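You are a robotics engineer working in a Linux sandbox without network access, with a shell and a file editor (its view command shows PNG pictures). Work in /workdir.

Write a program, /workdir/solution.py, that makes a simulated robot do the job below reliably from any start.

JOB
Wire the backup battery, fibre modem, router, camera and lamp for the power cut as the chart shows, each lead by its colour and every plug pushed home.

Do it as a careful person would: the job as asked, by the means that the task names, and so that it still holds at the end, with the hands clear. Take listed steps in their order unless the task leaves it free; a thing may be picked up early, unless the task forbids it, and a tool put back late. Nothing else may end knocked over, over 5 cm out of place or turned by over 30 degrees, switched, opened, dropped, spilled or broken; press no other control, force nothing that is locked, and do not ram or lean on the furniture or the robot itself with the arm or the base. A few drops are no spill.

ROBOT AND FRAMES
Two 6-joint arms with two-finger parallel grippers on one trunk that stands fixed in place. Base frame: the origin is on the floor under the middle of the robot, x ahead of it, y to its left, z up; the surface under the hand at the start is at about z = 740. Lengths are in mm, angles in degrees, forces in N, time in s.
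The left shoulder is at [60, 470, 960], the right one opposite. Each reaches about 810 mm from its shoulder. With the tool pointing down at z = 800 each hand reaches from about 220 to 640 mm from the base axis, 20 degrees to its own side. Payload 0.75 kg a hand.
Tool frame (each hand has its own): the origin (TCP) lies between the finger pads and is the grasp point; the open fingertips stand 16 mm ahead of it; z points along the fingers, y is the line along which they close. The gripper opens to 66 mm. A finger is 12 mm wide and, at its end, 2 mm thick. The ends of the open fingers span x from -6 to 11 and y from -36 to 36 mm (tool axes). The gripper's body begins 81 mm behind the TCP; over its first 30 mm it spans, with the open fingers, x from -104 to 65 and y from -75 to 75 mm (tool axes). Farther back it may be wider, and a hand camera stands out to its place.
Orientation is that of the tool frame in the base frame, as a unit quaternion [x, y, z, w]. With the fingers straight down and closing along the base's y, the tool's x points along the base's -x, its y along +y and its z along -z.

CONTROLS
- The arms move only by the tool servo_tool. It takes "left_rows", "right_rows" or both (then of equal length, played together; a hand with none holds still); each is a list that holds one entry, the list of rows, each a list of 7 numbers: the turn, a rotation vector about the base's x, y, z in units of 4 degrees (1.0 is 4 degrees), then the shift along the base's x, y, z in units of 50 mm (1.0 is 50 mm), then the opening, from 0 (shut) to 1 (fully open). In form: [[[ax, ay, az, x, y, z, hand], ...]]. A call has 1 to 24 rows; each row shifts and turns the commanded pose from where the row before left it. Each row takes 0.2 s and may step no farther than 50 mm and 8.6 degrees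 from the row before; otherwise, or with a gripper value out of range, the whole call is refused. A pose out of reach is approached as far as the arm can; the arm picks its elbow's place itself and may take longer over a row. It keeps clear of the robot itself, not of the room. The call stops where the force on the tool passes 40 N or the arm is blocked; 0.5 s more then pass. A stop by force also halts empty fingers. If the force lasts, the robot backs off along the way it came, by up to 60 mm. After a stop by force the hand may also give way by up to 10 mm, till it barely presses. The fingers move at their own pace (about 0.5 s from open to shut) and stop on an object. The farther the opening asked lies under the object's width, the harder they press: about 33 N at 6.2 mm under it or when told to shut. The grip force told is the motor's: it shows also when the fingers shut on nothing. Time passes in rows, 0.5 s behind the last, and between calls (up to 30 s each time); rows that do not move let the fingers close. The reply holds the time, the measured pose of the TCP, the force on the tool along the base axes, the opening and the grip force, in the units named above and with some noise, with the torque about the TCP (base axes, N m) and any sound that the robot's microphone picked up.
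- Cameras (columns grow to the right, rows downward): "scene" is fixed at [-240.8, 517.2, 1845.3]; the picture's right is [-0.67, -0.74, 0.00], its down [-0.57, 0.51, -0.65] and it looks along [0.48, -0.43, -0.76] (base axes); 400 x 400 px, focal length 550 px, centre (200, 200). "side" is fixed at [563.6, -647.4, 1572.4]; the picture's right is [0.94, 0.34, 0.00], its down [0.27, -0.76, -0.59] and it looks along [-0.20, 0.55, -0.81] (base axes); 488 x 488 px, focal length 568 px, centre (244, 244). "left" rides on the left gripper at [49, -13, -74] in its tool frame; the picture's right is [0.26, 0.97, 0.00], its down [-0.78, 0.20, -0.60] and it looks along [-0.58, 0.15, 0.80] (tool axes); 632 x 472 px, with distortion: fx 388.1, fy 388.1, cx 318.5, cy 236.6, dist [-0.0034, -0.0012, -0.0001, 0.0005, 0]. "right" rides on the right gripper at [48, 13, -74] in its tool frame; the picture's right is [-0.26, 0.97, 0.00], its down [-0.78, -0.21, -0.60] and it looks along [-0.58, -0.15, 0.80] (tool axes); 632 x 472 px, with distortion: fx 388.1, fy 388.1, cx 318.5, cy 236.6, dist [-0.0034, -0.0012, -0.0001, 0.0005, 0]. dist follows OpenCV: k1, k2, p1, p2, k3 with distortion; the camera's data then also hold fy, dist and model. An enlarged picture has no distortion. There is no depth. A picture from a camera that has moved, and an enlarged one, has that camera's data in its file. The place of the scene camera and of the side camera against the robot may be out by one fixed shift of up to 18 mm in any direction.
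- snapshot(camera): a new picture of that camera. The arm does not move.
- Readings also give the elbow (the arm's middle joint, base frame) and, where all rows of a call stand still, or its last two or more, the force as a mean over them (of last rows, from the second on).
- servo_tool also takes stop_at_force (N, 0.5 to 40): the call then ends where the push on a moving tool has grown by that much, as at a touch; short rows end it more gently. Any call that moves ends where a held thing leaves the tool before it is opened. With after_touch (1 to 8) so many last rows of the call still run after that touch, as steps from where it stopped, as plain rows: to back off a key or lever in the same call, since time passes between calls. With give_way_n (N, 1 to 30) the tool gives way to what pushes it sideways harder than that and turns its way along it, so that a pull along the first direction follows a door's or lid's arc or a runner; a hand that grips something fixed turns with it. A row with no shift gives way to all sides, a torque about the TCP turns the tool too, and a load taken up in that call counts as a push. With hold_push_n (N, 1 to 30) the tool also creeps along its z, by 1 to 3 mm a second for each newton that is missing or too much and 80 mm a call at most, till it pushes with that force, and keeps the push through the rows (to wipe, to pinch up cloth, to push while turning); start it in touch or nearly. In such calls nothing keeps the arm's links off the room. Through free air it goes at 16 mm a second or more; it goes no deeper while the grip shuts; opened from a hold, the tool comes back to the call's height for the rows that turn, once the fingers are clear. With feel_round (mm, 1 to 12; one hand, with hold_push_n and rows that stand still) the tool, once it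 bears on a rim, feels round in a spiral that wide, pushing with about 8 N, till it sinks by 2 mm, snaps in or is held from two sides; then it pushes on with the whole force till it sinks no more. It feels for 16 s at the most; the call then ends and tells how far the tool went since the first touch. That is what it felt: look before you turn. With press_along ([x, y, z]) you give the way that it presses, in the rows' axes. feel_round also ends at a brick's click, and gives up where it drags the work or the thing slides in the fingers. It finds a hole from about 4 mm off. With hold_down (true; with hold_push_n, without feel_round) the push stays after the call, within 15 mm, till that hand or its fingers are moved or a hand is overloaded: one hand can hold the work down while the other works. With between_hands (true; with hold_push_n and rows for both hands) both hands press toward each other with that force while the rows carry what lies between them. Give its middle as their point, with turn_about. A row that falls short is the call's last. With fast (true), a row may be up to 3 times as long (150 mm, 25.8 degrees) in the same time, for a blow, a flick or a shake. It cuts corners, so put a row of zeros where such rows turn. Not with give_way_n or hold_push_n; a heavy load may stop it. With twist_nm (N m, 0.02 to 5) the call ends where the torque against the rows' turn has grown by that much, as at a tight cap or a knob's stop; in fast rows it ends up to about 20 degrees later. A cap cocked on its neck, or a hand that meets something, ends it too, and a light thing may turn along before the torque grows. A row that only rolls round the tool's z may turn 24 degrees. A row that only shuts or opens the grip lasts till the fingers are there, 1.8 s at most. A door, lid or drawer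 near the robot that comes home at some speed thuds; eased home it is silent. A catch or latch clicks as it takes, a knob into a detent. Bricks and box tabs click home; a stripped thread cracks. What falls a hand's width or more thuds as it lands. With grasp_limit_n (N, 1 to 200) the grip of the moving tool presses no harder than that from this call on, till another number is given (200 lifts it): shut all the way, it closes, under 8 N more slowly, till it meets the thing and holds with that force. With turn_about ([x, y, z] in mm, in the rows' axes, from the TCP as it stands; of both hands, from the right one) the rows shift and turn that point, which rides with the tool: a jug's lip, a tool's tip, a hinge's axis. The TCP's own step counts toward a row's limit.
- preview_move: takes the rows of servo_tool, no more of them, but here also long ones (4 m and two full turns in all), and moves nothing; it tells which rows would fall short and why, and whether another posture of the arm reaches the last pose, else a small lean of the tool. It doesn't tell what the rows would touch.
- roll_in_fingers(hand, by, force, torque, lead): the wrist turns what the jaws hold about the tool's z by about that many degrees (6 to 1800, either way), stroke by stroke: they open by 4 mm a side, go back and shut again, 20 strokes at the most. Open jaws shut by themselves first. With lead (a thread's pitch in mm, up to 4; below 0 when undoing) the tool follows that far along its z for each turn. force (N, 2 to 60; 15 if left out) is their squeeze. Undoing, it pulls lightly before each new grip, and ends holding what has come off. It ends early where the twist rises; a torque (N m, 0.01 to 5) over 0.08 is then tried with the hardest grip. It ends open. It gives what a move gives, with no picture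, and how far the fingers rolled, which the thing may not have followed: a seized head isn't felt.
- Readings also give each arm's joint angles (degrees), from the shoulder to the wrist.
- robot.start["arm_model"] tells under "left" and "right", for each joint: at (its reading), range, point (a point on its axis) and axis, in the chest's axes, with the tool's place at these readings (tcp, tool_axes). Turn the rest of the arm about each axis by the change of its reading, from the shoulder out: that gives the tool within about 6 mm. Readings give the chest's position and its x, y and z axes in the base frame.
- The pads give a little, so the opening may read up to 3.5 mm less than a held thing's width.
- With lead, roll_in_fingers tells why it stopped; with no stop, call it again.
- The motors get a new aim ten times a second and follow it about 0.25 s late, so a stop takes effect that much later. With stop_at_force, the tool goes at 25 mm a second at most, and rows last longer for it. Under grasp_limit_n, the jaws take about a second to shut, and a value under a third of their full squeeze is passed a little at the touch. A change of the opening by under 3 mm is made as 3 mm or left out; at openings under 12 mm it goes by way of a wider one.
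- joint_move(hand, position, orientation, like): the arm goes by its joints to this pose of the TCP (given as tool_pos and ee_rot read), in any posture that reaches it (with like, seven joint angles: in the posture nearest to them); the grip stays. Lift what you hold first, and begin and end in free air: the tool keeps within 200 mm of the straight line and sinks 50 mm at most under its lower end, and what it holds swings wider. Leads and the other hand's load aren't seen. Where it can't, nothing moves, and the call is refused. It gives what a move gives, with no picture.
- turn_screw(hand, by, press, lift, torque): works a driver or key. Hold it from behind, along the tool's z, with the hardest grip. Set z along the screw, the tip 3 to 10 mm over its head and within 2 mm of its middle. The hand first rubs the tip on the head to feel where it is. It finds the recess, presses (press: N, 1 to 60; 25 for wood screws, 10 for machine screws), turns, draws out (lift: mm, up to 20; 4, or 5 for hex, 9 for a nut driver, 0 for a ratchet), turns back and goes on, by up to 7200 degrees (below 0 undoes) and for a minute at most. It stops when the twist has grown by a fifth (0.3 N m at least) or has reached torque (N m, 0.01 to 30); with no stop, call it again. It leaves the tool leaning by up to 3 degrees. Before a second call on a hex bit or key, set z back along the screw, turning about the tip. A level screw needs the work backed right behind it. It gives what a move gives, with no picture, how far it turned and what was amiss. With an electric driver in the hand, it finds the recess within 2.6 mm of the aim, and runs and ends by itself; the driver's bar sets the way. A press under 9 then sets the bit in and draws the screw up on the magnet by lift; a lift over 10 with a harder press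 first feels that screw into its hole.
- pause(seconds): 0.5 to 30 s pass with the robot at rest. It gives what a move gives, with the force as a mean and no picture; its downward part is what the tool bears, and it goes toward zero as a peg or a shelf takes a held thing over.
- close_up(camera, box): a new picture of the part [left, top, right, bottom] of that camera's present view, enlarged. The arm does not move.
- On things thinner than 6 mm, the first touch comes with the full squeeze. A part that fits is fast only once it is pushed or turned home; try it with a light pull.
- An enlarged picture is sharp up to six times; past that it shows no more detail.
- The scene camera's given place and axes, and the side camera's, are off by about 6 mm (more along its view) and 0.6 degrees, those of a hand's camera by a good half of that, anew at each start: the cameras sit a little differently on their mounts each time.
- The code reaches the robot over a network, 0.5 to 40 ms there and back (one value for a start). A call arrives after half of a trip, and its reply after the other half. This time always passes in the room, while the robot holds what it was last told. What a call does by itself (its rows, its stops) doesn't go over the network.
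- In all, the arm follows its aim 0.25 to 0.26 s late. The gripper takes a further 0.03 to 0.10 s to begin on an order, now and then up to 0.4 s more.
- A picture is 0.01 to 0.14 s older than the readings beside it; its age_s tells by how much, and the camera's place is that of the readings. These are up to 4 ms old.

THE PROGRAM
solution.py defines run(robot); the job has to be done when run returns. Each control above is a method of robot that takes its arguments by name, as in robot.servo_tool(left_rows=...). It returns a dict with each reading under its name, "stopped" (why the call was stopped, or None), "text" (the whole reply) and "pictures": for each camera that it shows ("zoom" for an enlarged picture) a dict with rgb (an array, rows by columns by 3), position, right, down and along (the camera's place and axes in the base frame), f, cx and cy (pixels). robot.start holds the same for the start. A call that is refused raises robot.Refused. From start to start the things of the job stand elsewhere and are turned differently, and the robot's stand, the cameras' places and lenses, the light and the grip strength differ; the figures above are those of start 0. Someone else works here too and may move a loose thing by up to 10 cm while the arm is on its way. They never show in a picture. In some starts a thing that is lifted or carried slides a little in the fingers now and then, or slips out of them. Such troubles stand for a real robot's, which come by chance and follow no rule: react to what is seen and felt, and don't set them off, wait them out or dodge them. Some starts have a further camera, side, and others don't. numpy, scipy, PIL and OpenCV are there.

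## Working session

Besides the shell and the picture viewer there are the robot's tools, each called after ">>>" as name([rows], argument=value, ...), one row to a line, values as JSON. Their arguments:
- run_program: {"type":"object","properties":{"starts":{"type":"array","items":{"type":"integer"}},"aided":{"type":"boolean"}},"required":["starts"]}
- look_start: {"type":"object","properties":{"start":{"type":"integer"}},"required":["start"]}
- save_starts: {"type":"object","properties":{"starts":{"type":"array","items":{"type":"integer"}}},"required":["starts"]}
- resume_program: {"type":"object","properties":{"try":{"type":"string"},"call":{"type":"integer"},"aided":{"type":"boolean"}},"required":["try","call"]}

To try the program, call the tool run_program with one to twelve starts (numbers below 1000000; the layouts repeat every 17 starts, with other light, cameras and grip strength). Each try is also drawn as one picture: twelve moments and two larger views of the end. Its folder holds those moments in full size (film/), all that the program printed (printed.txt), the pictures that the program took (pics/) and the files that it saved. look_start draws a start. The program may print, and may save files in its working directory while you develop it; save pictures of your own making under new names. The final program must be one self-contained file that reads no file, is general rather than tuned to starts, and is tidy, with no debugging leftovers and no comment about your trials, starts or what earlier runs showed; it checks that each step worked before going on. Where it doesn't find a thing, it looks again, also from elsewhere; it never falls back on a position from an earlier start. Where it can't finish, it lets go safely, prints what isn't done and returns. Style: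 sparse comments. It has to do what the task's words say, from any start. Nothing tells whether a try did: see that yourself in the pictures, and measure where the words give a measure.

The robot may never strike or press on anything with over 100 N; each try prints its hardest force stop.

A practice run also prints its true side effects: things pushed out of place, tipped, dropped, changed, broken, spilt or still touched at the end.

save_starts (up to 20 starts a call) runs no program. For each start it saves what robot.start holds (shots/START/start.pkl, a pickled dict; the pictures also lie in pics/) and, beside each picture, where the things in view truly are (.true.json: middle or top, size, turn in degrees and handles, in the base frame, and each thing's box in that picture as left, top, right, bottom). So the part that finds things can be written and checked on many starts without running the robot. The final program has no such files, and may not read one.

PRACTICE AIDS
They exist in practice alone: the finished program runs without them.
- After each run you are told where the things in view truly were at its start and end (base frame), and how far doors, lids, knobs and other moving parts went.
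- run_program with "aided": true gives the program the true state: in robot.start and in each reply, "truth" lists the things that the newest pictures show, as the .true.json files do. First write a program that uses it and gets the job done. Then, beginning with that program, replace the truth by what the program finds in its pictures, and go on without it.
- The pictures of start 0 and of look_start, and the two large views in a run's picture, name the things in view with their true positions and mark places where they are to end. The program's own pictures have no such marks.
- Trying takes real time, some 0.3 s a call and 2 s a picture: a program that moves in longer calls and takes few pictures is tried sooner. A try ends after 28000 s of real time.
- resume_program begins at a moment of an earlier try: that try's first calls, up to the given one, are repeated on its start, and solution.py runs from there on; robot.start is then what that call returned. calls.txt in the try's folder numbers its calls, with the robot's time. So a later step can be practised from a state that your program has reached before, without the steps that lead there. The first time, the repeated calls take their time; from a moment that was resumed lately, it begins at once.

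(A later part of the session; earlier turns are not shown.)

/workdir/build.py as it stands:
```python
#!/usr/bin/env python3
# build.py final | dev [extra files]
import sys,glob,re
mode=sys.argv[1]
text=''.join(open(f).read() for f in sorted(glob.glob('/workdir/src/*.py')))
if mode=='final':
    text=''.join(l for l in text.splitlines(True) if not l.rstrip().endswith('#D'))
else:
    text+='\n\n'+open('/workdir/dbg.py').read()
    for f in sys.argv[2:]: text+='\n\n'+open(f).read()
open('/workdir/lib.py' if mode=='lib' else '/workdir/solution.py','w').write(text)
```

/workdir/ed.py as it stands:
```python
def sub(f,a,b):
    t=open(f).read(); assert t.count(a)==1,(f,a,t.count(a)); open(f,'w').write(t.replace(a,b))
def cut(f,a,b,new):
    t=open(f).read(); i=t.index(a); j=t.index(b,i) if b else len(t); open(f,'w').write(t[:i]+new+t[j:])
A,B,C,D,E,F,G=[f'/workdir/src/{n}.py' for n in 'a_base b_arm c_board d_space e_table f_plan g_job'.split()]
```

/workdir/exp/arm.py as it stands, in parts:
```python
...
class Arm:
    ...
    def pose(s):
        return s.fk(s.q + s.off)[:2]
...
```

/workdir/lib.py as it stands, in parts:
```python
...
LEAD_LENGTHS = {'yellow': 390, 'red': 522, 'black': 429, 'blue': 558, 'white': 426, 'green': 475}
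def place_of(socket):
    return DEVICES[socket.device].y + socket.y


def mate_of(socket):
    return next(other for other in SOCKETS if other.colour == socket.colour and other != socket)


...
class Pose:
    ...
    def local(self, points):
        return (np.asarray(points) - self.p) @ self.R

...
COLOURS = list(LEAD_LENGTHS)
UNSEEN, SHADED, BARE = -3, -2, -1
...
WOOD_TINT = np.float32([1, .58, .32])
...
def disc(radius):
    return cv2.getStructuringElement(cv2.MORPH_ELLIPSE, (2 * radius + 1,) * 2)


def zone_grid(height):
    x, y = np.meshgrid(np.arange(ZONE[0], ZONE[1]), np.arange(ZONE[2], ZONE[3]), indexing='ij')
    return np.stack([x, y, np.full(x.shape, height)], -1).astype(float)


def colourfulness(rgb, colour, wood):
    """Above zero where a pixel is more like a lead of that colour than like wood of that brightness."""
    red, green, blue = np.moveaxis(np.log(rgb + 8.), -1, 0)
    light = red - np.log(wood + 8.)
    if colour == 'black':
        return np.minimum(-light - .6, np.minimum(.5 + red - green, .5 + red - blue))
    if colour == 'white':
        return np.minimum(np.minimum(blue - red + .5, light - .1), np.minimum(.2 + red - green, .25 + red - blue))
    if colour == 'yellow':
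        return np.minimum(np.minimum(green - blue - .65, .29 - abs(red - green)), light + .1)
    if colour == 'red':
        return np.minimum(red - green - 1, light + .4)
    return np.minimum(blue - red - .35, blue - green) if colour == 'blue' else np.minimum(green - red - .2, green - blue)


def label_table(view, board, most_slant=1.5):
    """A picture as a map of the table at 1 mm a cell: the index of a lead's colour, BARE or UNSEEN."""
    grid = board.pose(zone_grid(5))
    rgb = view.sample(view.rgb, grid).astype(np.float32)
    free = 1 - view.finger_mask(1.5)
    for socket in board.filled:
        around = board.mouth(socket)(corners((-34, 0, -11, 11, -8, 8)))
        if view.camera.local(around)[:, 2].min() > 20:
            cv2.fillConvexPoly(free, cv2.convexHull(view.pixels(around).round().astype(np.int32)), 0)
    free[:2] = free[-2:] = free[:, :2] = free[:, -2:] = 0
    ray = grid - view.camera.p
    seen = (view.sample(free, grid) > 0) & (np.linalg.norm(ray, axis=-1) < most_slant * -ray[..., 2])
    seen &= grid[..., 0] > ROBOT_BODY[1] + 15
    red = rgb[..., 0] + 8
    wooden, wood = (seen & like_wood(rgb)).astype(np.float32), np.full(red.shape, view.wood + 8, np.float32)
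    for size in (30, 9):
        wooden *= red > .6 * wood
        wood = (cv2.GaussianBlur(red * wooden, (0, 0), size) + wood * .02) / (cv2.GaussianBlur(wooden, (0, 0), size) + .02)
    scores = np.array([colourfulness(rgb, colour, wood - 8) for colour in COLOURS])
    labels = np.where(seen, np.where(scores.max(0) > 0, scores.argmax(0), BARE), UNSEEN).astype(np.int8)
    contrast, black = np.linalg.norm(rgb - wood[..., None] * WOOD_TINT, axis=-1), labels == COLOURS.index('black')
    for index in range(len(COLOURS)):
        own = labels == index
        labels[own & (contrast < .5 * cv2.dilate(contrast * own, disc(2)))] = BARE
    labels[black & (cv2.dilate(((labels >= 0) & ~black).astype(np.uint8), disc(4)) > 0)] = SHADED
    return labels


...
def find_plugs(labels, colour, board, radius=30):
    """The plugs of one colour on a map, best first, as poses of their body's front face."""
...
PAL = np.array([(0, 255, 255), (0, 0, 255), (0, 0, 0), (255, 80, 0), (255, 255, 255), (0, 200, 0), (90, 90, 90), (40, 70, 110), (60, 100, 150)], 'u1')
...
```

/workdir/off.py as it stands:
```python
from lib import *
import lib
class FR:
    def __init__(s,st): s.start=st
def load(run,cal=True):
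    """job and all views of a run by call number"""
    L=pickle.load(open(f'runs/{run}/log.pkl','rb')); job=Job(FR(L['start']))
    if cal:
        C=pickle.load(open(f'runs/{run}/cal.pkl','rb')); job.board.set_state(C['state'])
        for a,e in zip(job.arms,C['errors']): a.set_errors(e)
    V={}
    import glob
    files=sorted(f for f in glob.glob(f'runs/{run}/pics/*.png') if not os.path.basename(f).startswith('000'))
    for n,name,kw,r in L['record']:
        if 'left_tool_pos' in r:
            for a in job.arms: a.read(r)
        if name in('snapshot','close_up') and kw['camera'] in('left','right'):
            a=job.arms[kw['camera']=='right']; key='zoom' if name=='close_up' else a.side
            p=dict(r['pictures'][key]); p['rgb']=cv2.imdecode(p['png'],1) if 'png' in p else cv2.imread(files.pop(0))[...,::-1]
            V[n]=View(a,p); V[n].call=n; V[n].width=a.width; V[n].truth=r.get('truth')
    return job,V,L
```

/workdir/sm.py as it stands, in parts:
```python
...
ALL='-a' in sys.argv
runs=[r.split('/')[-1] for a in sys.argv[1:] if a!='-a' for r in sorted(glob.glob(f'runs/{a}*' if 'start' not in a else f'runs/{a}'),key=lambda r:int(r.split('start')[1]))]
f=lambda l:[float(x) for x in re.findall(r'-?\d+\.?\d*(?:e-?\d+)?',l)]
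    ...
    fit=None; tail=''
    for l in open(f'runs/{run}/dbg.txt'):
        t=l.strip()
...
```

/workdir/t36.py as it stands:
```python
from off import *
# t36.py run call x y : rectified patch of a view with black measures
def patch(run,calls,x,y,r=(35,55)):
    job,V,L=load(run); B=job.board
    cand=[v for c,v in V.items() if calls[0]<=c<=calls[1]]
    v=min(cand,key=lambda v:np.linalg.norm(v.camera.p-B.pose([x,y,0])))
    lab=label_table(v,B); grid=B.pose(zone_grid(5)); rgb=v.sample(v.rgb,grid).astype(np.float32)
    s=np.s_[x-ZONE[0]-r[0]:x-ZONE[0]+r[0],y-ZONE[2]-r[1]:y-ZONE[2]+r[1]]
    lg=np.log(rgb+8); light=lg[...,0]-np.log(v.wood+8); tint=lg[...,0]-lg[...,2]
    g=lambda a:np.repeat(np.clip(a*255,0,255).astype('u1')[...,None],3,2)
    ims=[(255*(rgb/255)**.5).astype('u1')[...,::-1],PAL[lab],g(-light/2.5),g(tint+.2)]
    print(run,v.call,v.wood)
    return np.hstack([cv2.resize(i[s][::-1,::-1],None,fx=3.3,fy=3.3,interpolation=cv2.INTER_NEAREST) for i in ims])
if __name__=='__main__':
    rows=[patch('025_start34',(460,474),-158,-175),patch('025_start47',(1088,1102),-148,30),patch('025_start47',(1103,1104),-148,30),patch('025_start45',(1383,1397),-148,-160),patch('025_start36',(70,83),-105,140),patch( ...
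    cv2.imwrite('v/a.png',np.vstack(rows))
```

View /workdir/v/a.png

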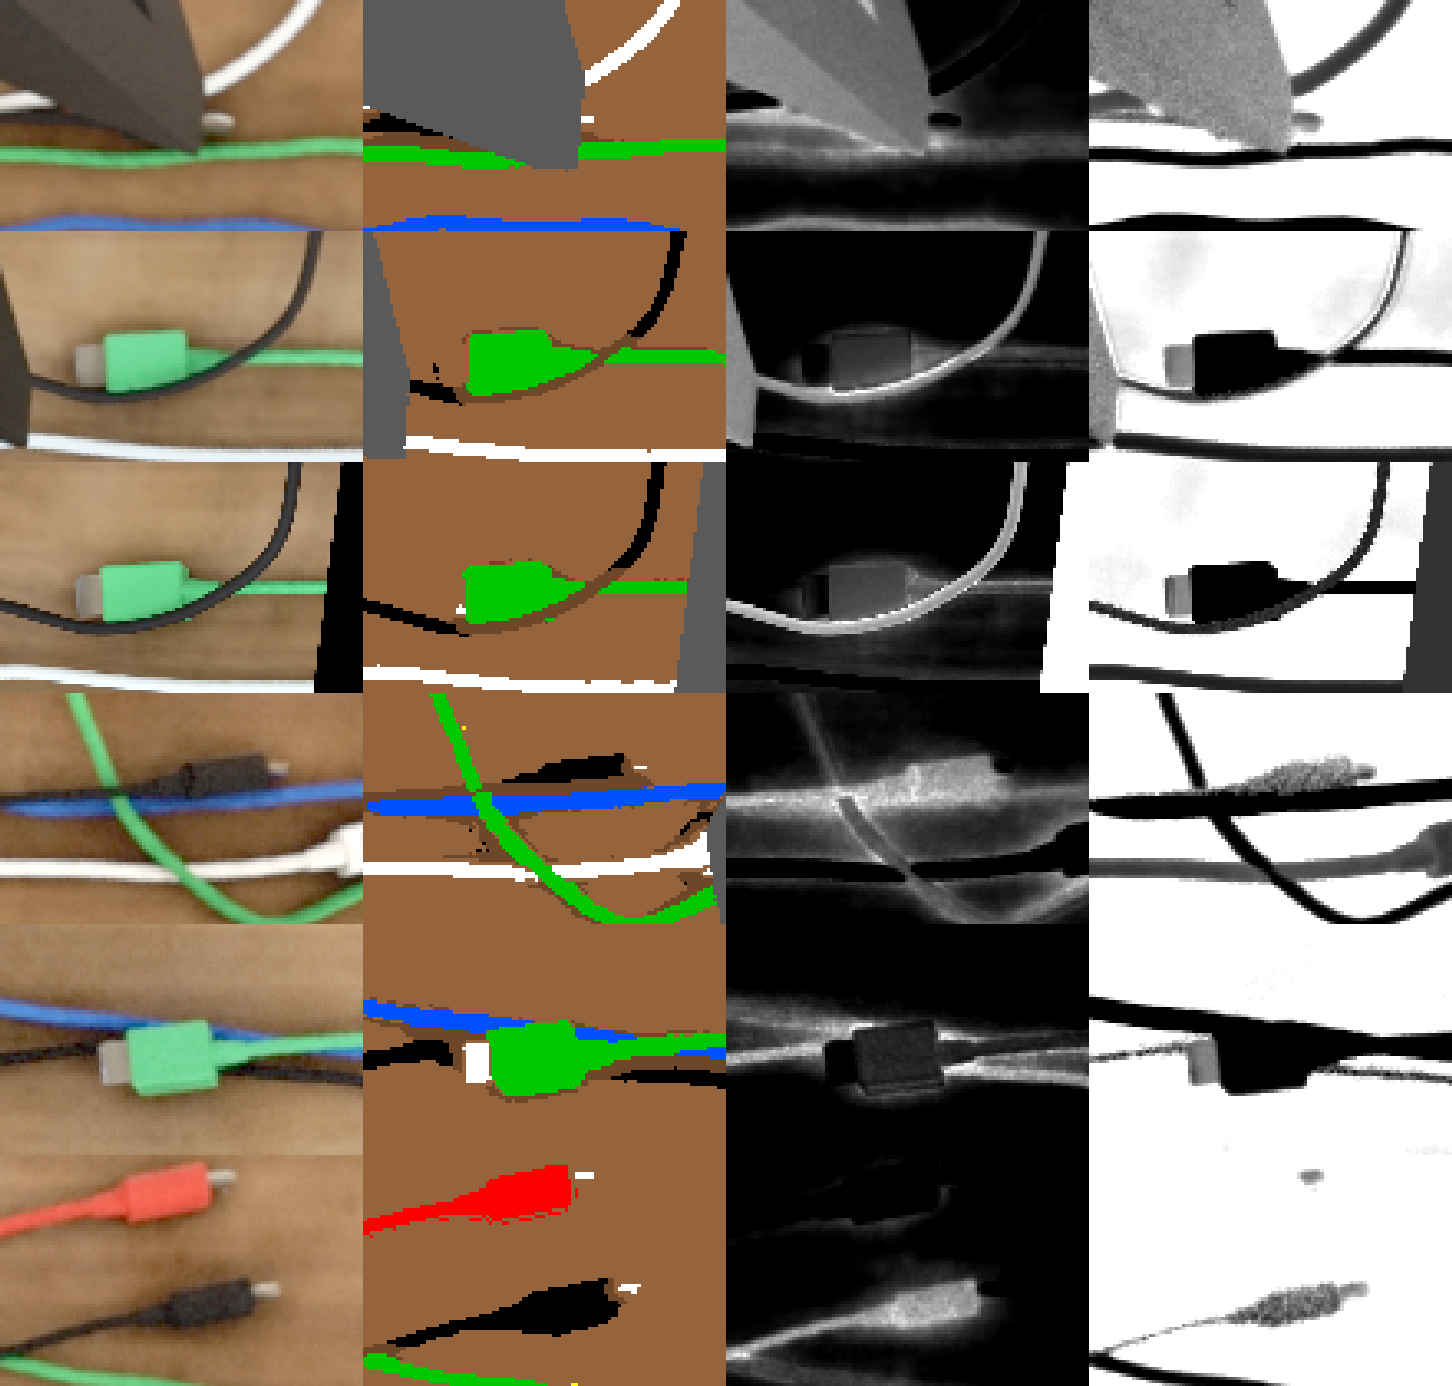

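```bash
cd /workdir && cp -r src src_old4 && python3 - <<'EOF'
from ed import *
sub(E,"        return np.minimum(-light - .6, np.minimum(.5 + red - green, .5 + red - blue))","        return np.minimum(np.minimum(-light - .55, .5 + red - green), .45 - abs(red - blue - .05))")
sub(E,"""    contrast, black = np.linalg.norm(rgb - wood[..., None] * WOOD_TINT, axis=-1), labels == COLOURS.index('black')
""","""    contrast = np.linalg.norm(rgb - wood[..., None] * WOOD_TINT, axis=-1)
""")
sub(E,"""    labels[black & (cv2.dilate(((labels >= 0) & ~black).astype(np.uint8), disc(4)) > 0)] = SHADED
""","""    black = labels == COLOURS.index('black')
    labels[black & (cv2.dilate(cv2.erode(black.astype(np.uint8), np.ones((2, 2))), disc(1)) == 0)] = BARE
""")
EOF
./build.py lib; python3 t36.py
cat > t37.py <<'EOF'
from off import *
import glob,re
# rebuild survey maps with the present label_table
def rebuild(run,calls):
    job,V,L=load(run); B=job.board; out=[]
    snaps=[n for n,name,kw,r in L['record'] if name=='snapshot']
    for c in calls:
        grid=B.pose(zone_grid(0)); whole,nearest=np.full(grid.shape[:2],UNSEEN,np.int8),np.full(grid.shape[:2],np.inf)
        for n in [n for n in snaps if n<=c][-7:]:
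            v=V[n]; lab=label_table(v,B); d=np.linalg.norm(grid-v.camera.p,axis=-1); b=(lab!=UNSEEN)&(d<nearest); whole[b],nearest[b]=lab[b],d[b]
        out.append(whole)
    return job,out
if __name__=='__main__':
    ims=[]
    for a in sys.argv[1:]:
        run,calls=a.split(':'); calls=[int(c) for c in calls.split(',')]; job,maps=rebuild(run,calls)
        for c,m in zip(calls,maps):
            print(run,c,[(round(p.score,2),*job.board.pose.local(p.pose.p)[:2].round().tolist(),round(p.pose.yaw)) for p in find_plugs(m,'black',job.board)])
            ims.append(cv2.resize(PAL[m][::-1,::-1][:250,40:-40],None,fx=.9,fy=.9,interpolation=cv2.INTER_AREA))
    while len(ims)%2: ims.append(ims[0]*0)
    cv2.imwrite('v/b.png',np.vstack([np.hstack(ims[i:i+2]) for i in range(0,len(ims),2)]))
EOF
python3 t37.py 025_start34:414,474 025_start45:95,665,1397,1656 025_start36:83,1187 025_start47:1102 025_start46:83
```

```text
025_start34 470 101.0
025_start47 1100 87.0
025_start47 1104 96.0
025_start45 1388 96.0
025_start36 83 78.0
025_start45 86 91.0
025_start34 414 []
025_start34 474 [(0.68, -162.0, -183.0, -96)]
025_start45 95 [(0.5, -121.0, -129.0, 114)]
025_start45 665 [(0.53, -129.0, -186.0, -84)]
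025_start45 1397 [(0.59, -142.0, -186.0, -90)]
025_start45 1656 []
025_start36 83 [(0.71, -108.0, 358.0, 90), (0.67, -116.0, -74.0, -90)]
025_start36 1187 []
025_start47 1102 []
025_start46 83 [(0.53, -43.0, 268.0, 78)]
```

View /workdir/v/b.png

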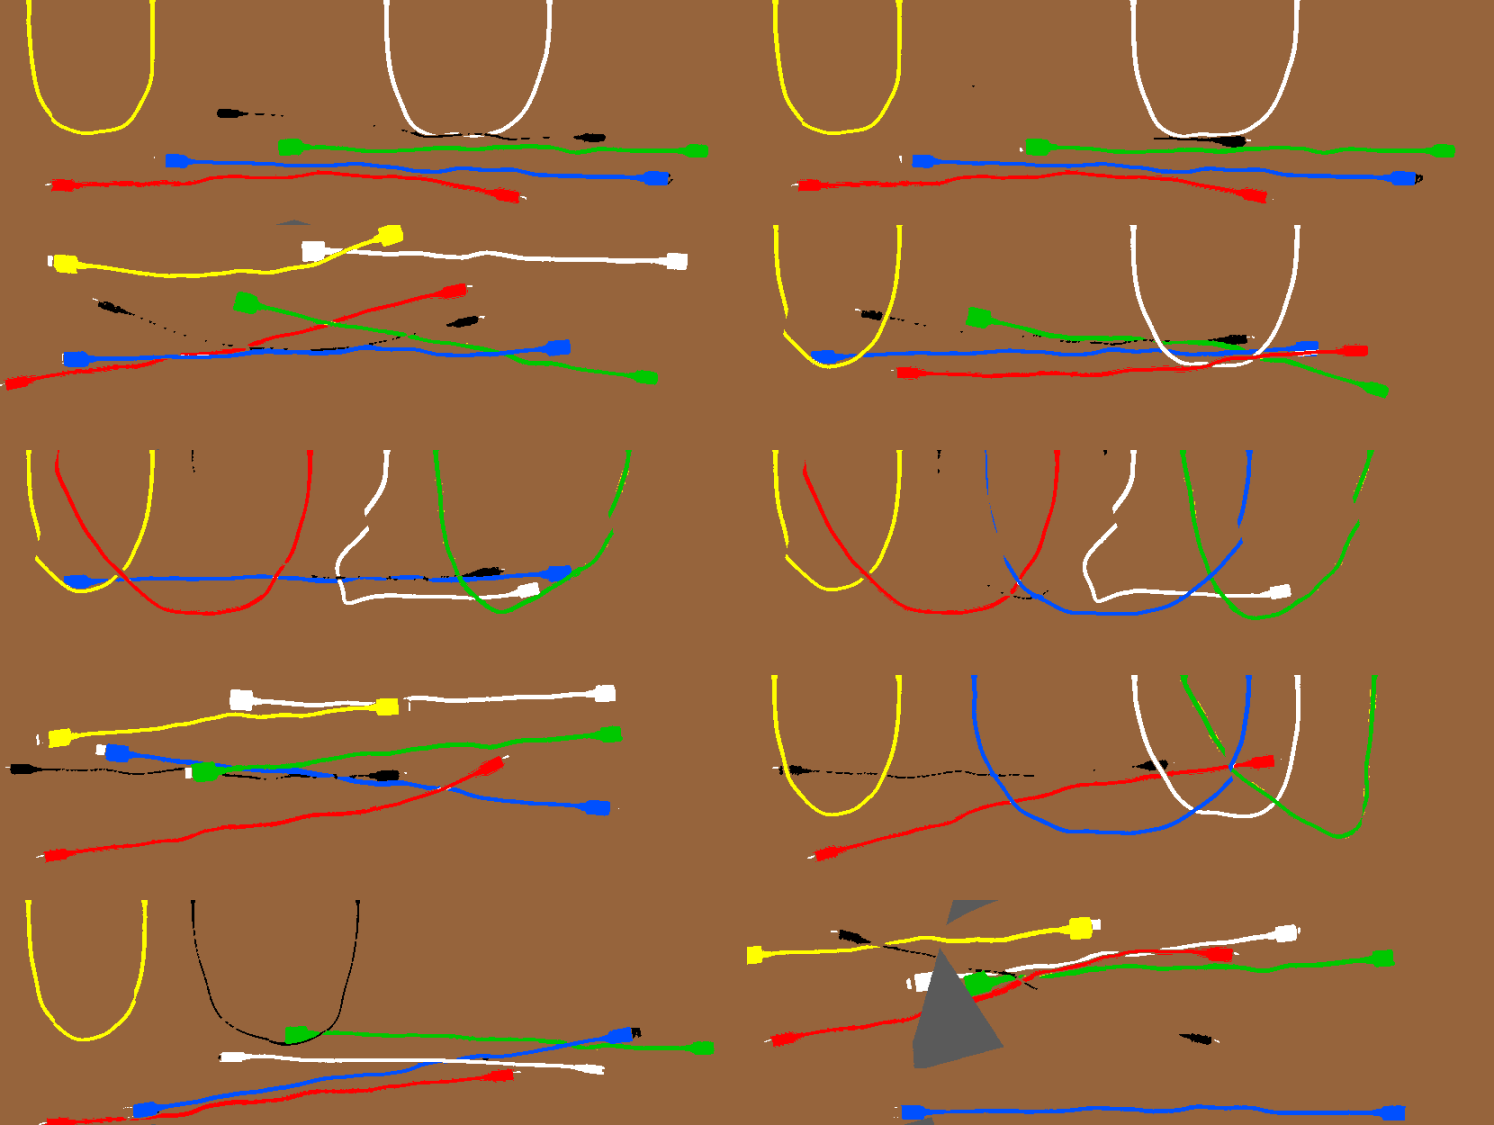

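```bash
cd /workdir && cp src_old4/e_table.py src/e_table.py && python3 - <<'EOF'
from ed import *
sub(E,"""    labels[black & (cv2.dilate(((labels >= 0) & ~black).astype(np.uint8), disc(4)) > 0)] = SHADED
""","""    beside = cv2.dilate(((labels >= 0) & ~black).astype(np.uint8), disc(4)) > 0
    neutral = cv2.erode((black & (red < 1.8 * (rgb[..., 2] + 8))).astype(np.uint8), np.ones((2, 2)))
    labels[black & beside & (cv2.dilate(neutral, disc(1)) == 0)] = SHADED
""")
EOF
./build.py lib; python3 t37.py 025_start34:414,474 025_start45:95,665,1397,1656 025_start36:83,1187 025_start47:1102 025_start38:82
```

```text
025_start34 414 [(0.93, -130.0, 129.0, 90), (0.86, -156.0, -302.0, -90)]
025_start34 474 [(0.64, -162.0, -184.0, -90)]
025_start45 95 [(0.9, -109.0, -162.0, -78), (0.84, -91.0, 259.0, 72)]
025_start45 665 [(0.73, -130.0, -186.0, -90), (0.7, -101.0, 244.0, 78)]
025_start45 1397 [(0.66, -138.0, -186.0, -84)]
025_start45 1656 []
025_start36 83 [(0.88, -109.0, 358.0, 90), (0.76, -115.0, -74.0, -90)]
025_start36 1187 [(0.65, -110.0, 333.0, 90), (0.52, -102.0, -95.0, -84)]
025_start47 1102 []
025_start38 82 [(0.89, -79.0, -210.0, -102), (0.85, -32.0, 211.0, 96)]
```

View /workdir/v/b.png

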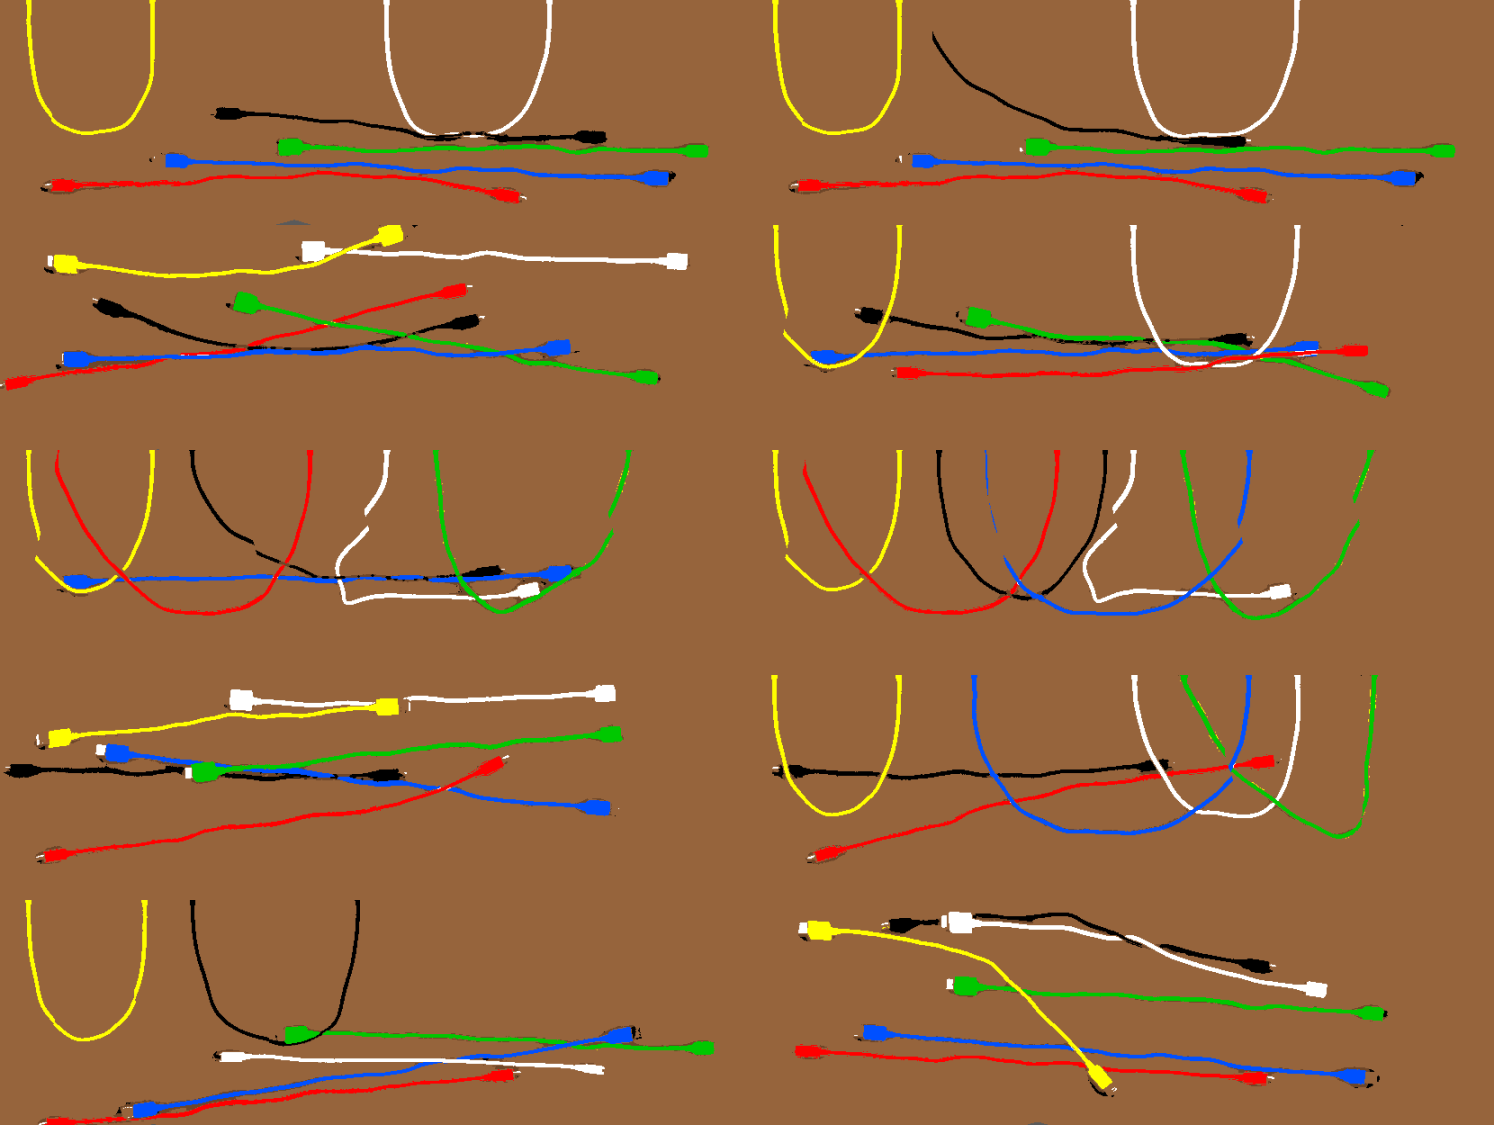

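```bash
cd /workdir && cat > t38.py <<'EOF'
from off import *
import glob,re
rows=[]
for run in sorted(sum([glob.glob(f'runs/{a}*') for a in sys.argv[1:]],[])):
    last={}; pend=None; lay=None
    for l in open(run+'/dbg.txt'):
        t=l.strip()
        if t.startswith('lead'):
            w=t.split(None,3); c=w[1]; P=eval(w[3])
            if pend and pend[0]==c and len(P)==1:
                s,far=pend[1:]; m=np.array([0,place_of(s)]); a,b=np.array(far[2:4]),np.array(P[0][2:4]); L=LEAD_LENGTHS[c]
                rows.append((np.linalg.norm(a-m)-L,f'{run[-2:]} {c[:3]} {s.device[:3]} d-L {np.linalg.norm(a-m)-L:5.0f} -> {np.linalg.norm(b-m)-L:5.0f} from {a} {far[4]} moved {b-a} turn {(P[0][4]-far[4]+180)%360-180}'))
            if lay and lay[0]==c and len(P)==2 and '-l' in sys.argv:
                far=max(P,key=lambda p:np.hypot(p[2]-lay[1][0],p[3]-lay[1][1])); print('LAY',run[-2:],c[:3],lay[3],lay[1][:2].round(),lay[2][:2],'miss',np.array(far[2:4])-lay[2][:2],far[4])
            last[c]=P; pend=lay=None
        if t.startswith('PLAN'):
            s=eval(t[t.index('Socket'):t.index(')')+1]); P=last.get(s.colour,[])
            if t.endswith('None') and len(P)==2: pend=(s.colour,s,P[1] if place_of(s)>place_of(mate_of(s)) else P[0])
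            if 'LAY' in t or 'UNPLUG' in t:
                v=[np.array([float(x) for x in g.split()]) for g in re.findall(r'\[(.*?)\]',t)]; lay=(s.colour,v[0],v[1],'l' if 'left' in t else 'r')
        if t.startswith('TROUBLE'): pend=lay=None
if '-l' not in sys.argv:
    for _,r in sorted(rows): print(r)
EOF
python3 t38.py 025; python3 t38.py 025 -l
```

```text
36 red BAC d-L  -321 ->  -308 from [-177.  122.] 84 moved [ 6. 34.] turn -48
38 bla BAC d-L  -227 ->  -201 from [-138.  129.] 90 moved [ 5. 37.] turn -6
34 whi BAC d-L  -209 ->  -187 from [ -34. -279.] -78 moved [ 15. -24.] turn 12
45 gre BAC d-L  -202 ->  -197 from [-132. -350.] -78 moved [ 1. -6.] turn 0
34 bla ROU d-L  -195 ->  -155 from [-117.  -45.] -78 moved [ 16. -52.] turn 24
38 red BAC d-L  -183 ->  -157 from [-181.  314.] 84 moved [10. 36.] turn -36
36 blu CAM d-L  -179 ->  -175 from [-207.  123.] 114 moved [3. 7.] turn 6
34 red BAC d-L  -169 ->  -113 from [-208.  312.] 90 moved [ 4. 70.] turn -24
36 yel ROU d-L  -166 ->  -138 from [-166.  355.] 84 moved [19. 54.] turn -24
38 whi BAC d-L  -153 ->  -148 from [-102. -318.] -30 moved [-3. -4.] turn -12
47 bla BAC d-L  -150 ->  -124 from [-160.  209.] 90 moved [-1. 31.] turn 0
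46 bla ROU d-L  -139 ->  -128 from [-181.  -68.] -90 moved [ 11. -22.] turn 30
38 gre BAC d-L  -135 ->  -126 from [-154. -414.] -90 moved [  7. -13.] turn 12
47 gre BAC d-L  -132 ->  -121 from [-161. -414.] -108 moved [ 11. -18.] turn 12
36 gre BAC d-L  -125 ->  -119 from [-172. -416.] -72 moved [ 3. -8.] turn 12
46 gre BAC d-L  -111 ->   -98 from [-197. -417.] -96 moved [  6. -19.] turn 24
36 whi CAM d-L  -107 ->   -82 from [-201.    8.] 90 moved [ 6. 35.] turn -18
38 blu CAM d-L  -102 ->  -103 from [-150.  237.] 84 moved [-1. -2.] turn 0
46 blu CAM d-L  -100 ->   -81 from [-240.  196.] 90 moved [ 2. 23.] turn -6
47 whi BAC d-L   -96 ->   -90 from [-192. -334.] -90 moved [  7. -12.] turn 18
46 whi BAC d-L   -90 ->   -86 from [-167. -356.] -78 moved [ 2. -6.] turn 6
46 red FIB d-L   -88 ->   -76 from [-191.  -95.] -48 moved [-16.  -5.] turn -30
47 yel FIB d-L   -85 ->   -82 from [-107.   55.] -48 moved [-9.  1.] turn -18
45 whi BAC d-L   -50 ->   -78 from [-131. -417.] -78 moved [-7. 33.] turn 6
45 blu ROU d-L   -47 ->   -91 from [-139. -380.] -90 moved [-9. 49.] turn 24
34 gre LAM d-L   -40 ->   -53 from [-188.   57.] 96 moved [  0. -14.] turn 0
34 blu ROU d-L   -37 ->   -56 from [-203. -368.] -96 moved [ 3. 20.] turn 6
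47 blu ROU d-L   -36 ->   -88 from [-176. -379.] -96 moved [ 4. 54.] turn 12
47 red FIB d-L    12 ->   -70 from [-197. -201.] -84 moved [-6. 92.] turn 0
38 yel FIB d-L    13 ->   -30 from [-148.  -34.] -90 moved [-14.  53.] turn -12
46 yel FIB d-L    21 ->   -47 from [-178.  -29.] -90 moved [-5. 80.] turn -6
34 yel FIB d-L    52 ->   -77 from [ -19. -101.] -66 moved [-39. 134.] turn 6
36 bla ROU d-L    94 ->   -39 from [-274. -288.] -108 moved [ 28. 143.] turn 0
45 red FIB d-L   110 ->   -41 from [-144. -320.] -90 moved [-24. 164.] turn -6
45 yel FIB d-L   140 ->   -51 from [-171. -161.] -90 moved [ -5. 212.] turn 0
LAY 34 bla r [-129.  128.] [-130. -300.] miss [-26.  -2.] -90
LAY 34 bla l [-117.  -42.] [-170.  360.] miss [-31.  15.] 96
LAY 36 whi r [-200.    6.] [-160. -420.] miss [-7.  2.] -78
LAY 36 yel l [-200.  -30.] [-160.  360.] miss [-6. -5.] 84
LAY 36 gre r [-210.   55.] [-170. -420.] miss [-2.  4.] -72
LAY 36 blu r [-206.  130.] [-170. -420.] miss [17. -3.] -72
LAY 36 bla r [-190.  129.] [-210. -300.] miss [-64.  12.] -108
LAY 36 red r [-180.  122.] [-160. -400.] miss [4. 5.] -72
LAY 38 bla r [-140.  129.] [-160. -300.] miss [-4. -3.] -102
LAY 38 yel l [-150.  -30.] [-130.  360.] miss [ 0. -5.] 84
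LAY 38 gre r [-100.   55.] [-160. -420.] miss [6. 6.] -90
LAY 45 whi r [-170.    6.] [-110. -420.] miss [-63.   0.] -84
LAY 45 whi r [-170.    6.] [-110. -420.] miss [-16.   1.] -90
LAY 45 whi r [-170.    6.] [-110. -420.] miss [-21.   3.] -78
LAY 45 yel r [-129.  228.] [-170. -120.] miss [ -1. -41.] -90
LAY 45 red r [-170.  202.] [-110. -320.] miss [-34.   0.] -90
LAY 45 whi r [-170.    6.] [-110. -420.] miss [-37.  67.] -60
LAY 45 gre r [-100.  115.] [-140. -360.] miss [ 8. 10.] -78
LAY 45 bla r [-110.  169.] [-110. -260.] miss [-9.  1.] -90
LAY 45 blu r [-130.  178.] [-130. -380.] miss [-9.  0.] -90
LAY 45 gre r [-140.  175.] [-160. -300.] miss [12. 11.] -72
LAY 46 yel l [-180.  -30.] [-200.  360.] miss [-9. -3.] 96
LAY 46 whi r [-200.   66.] [-160. -360.] miss [-15.   5.] -90
LAY 46 whi r [-200.   66.] [-160. -360.] miss [-7.  4.] -78
LAY 46 gre r [-200.   55.] [-160. -420.] miss [-37.   3.] -96
LAY 46 bla l [-180.  -69.] [-200.  360.] miss [3. 2.] 96
LAY 46 red l [-194.  -91.] [-190.  360.] miss [ 5. 17.] 102
LAY 47 whi r [-170.  126.] [-210. -300.] miss [19.  0.] -90
LAY 47 bla r [-160.  209.] [-120. -220.] miss [-11.   0.] -84
LAY 47 yel l [-107.   57.] [-170.  360.] miss [-4. 58.] 84
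LAY 47 gre r [-100.   55.] [-160. -420.] miss [-1.  6.] -108
LAY 47 blu r [-140.  178.] [-180. -380.] miss [4. 1.] -96
LAY 47 whi r [-210.   86.] [-190. -340.] miss [-2.  6.] -90
```

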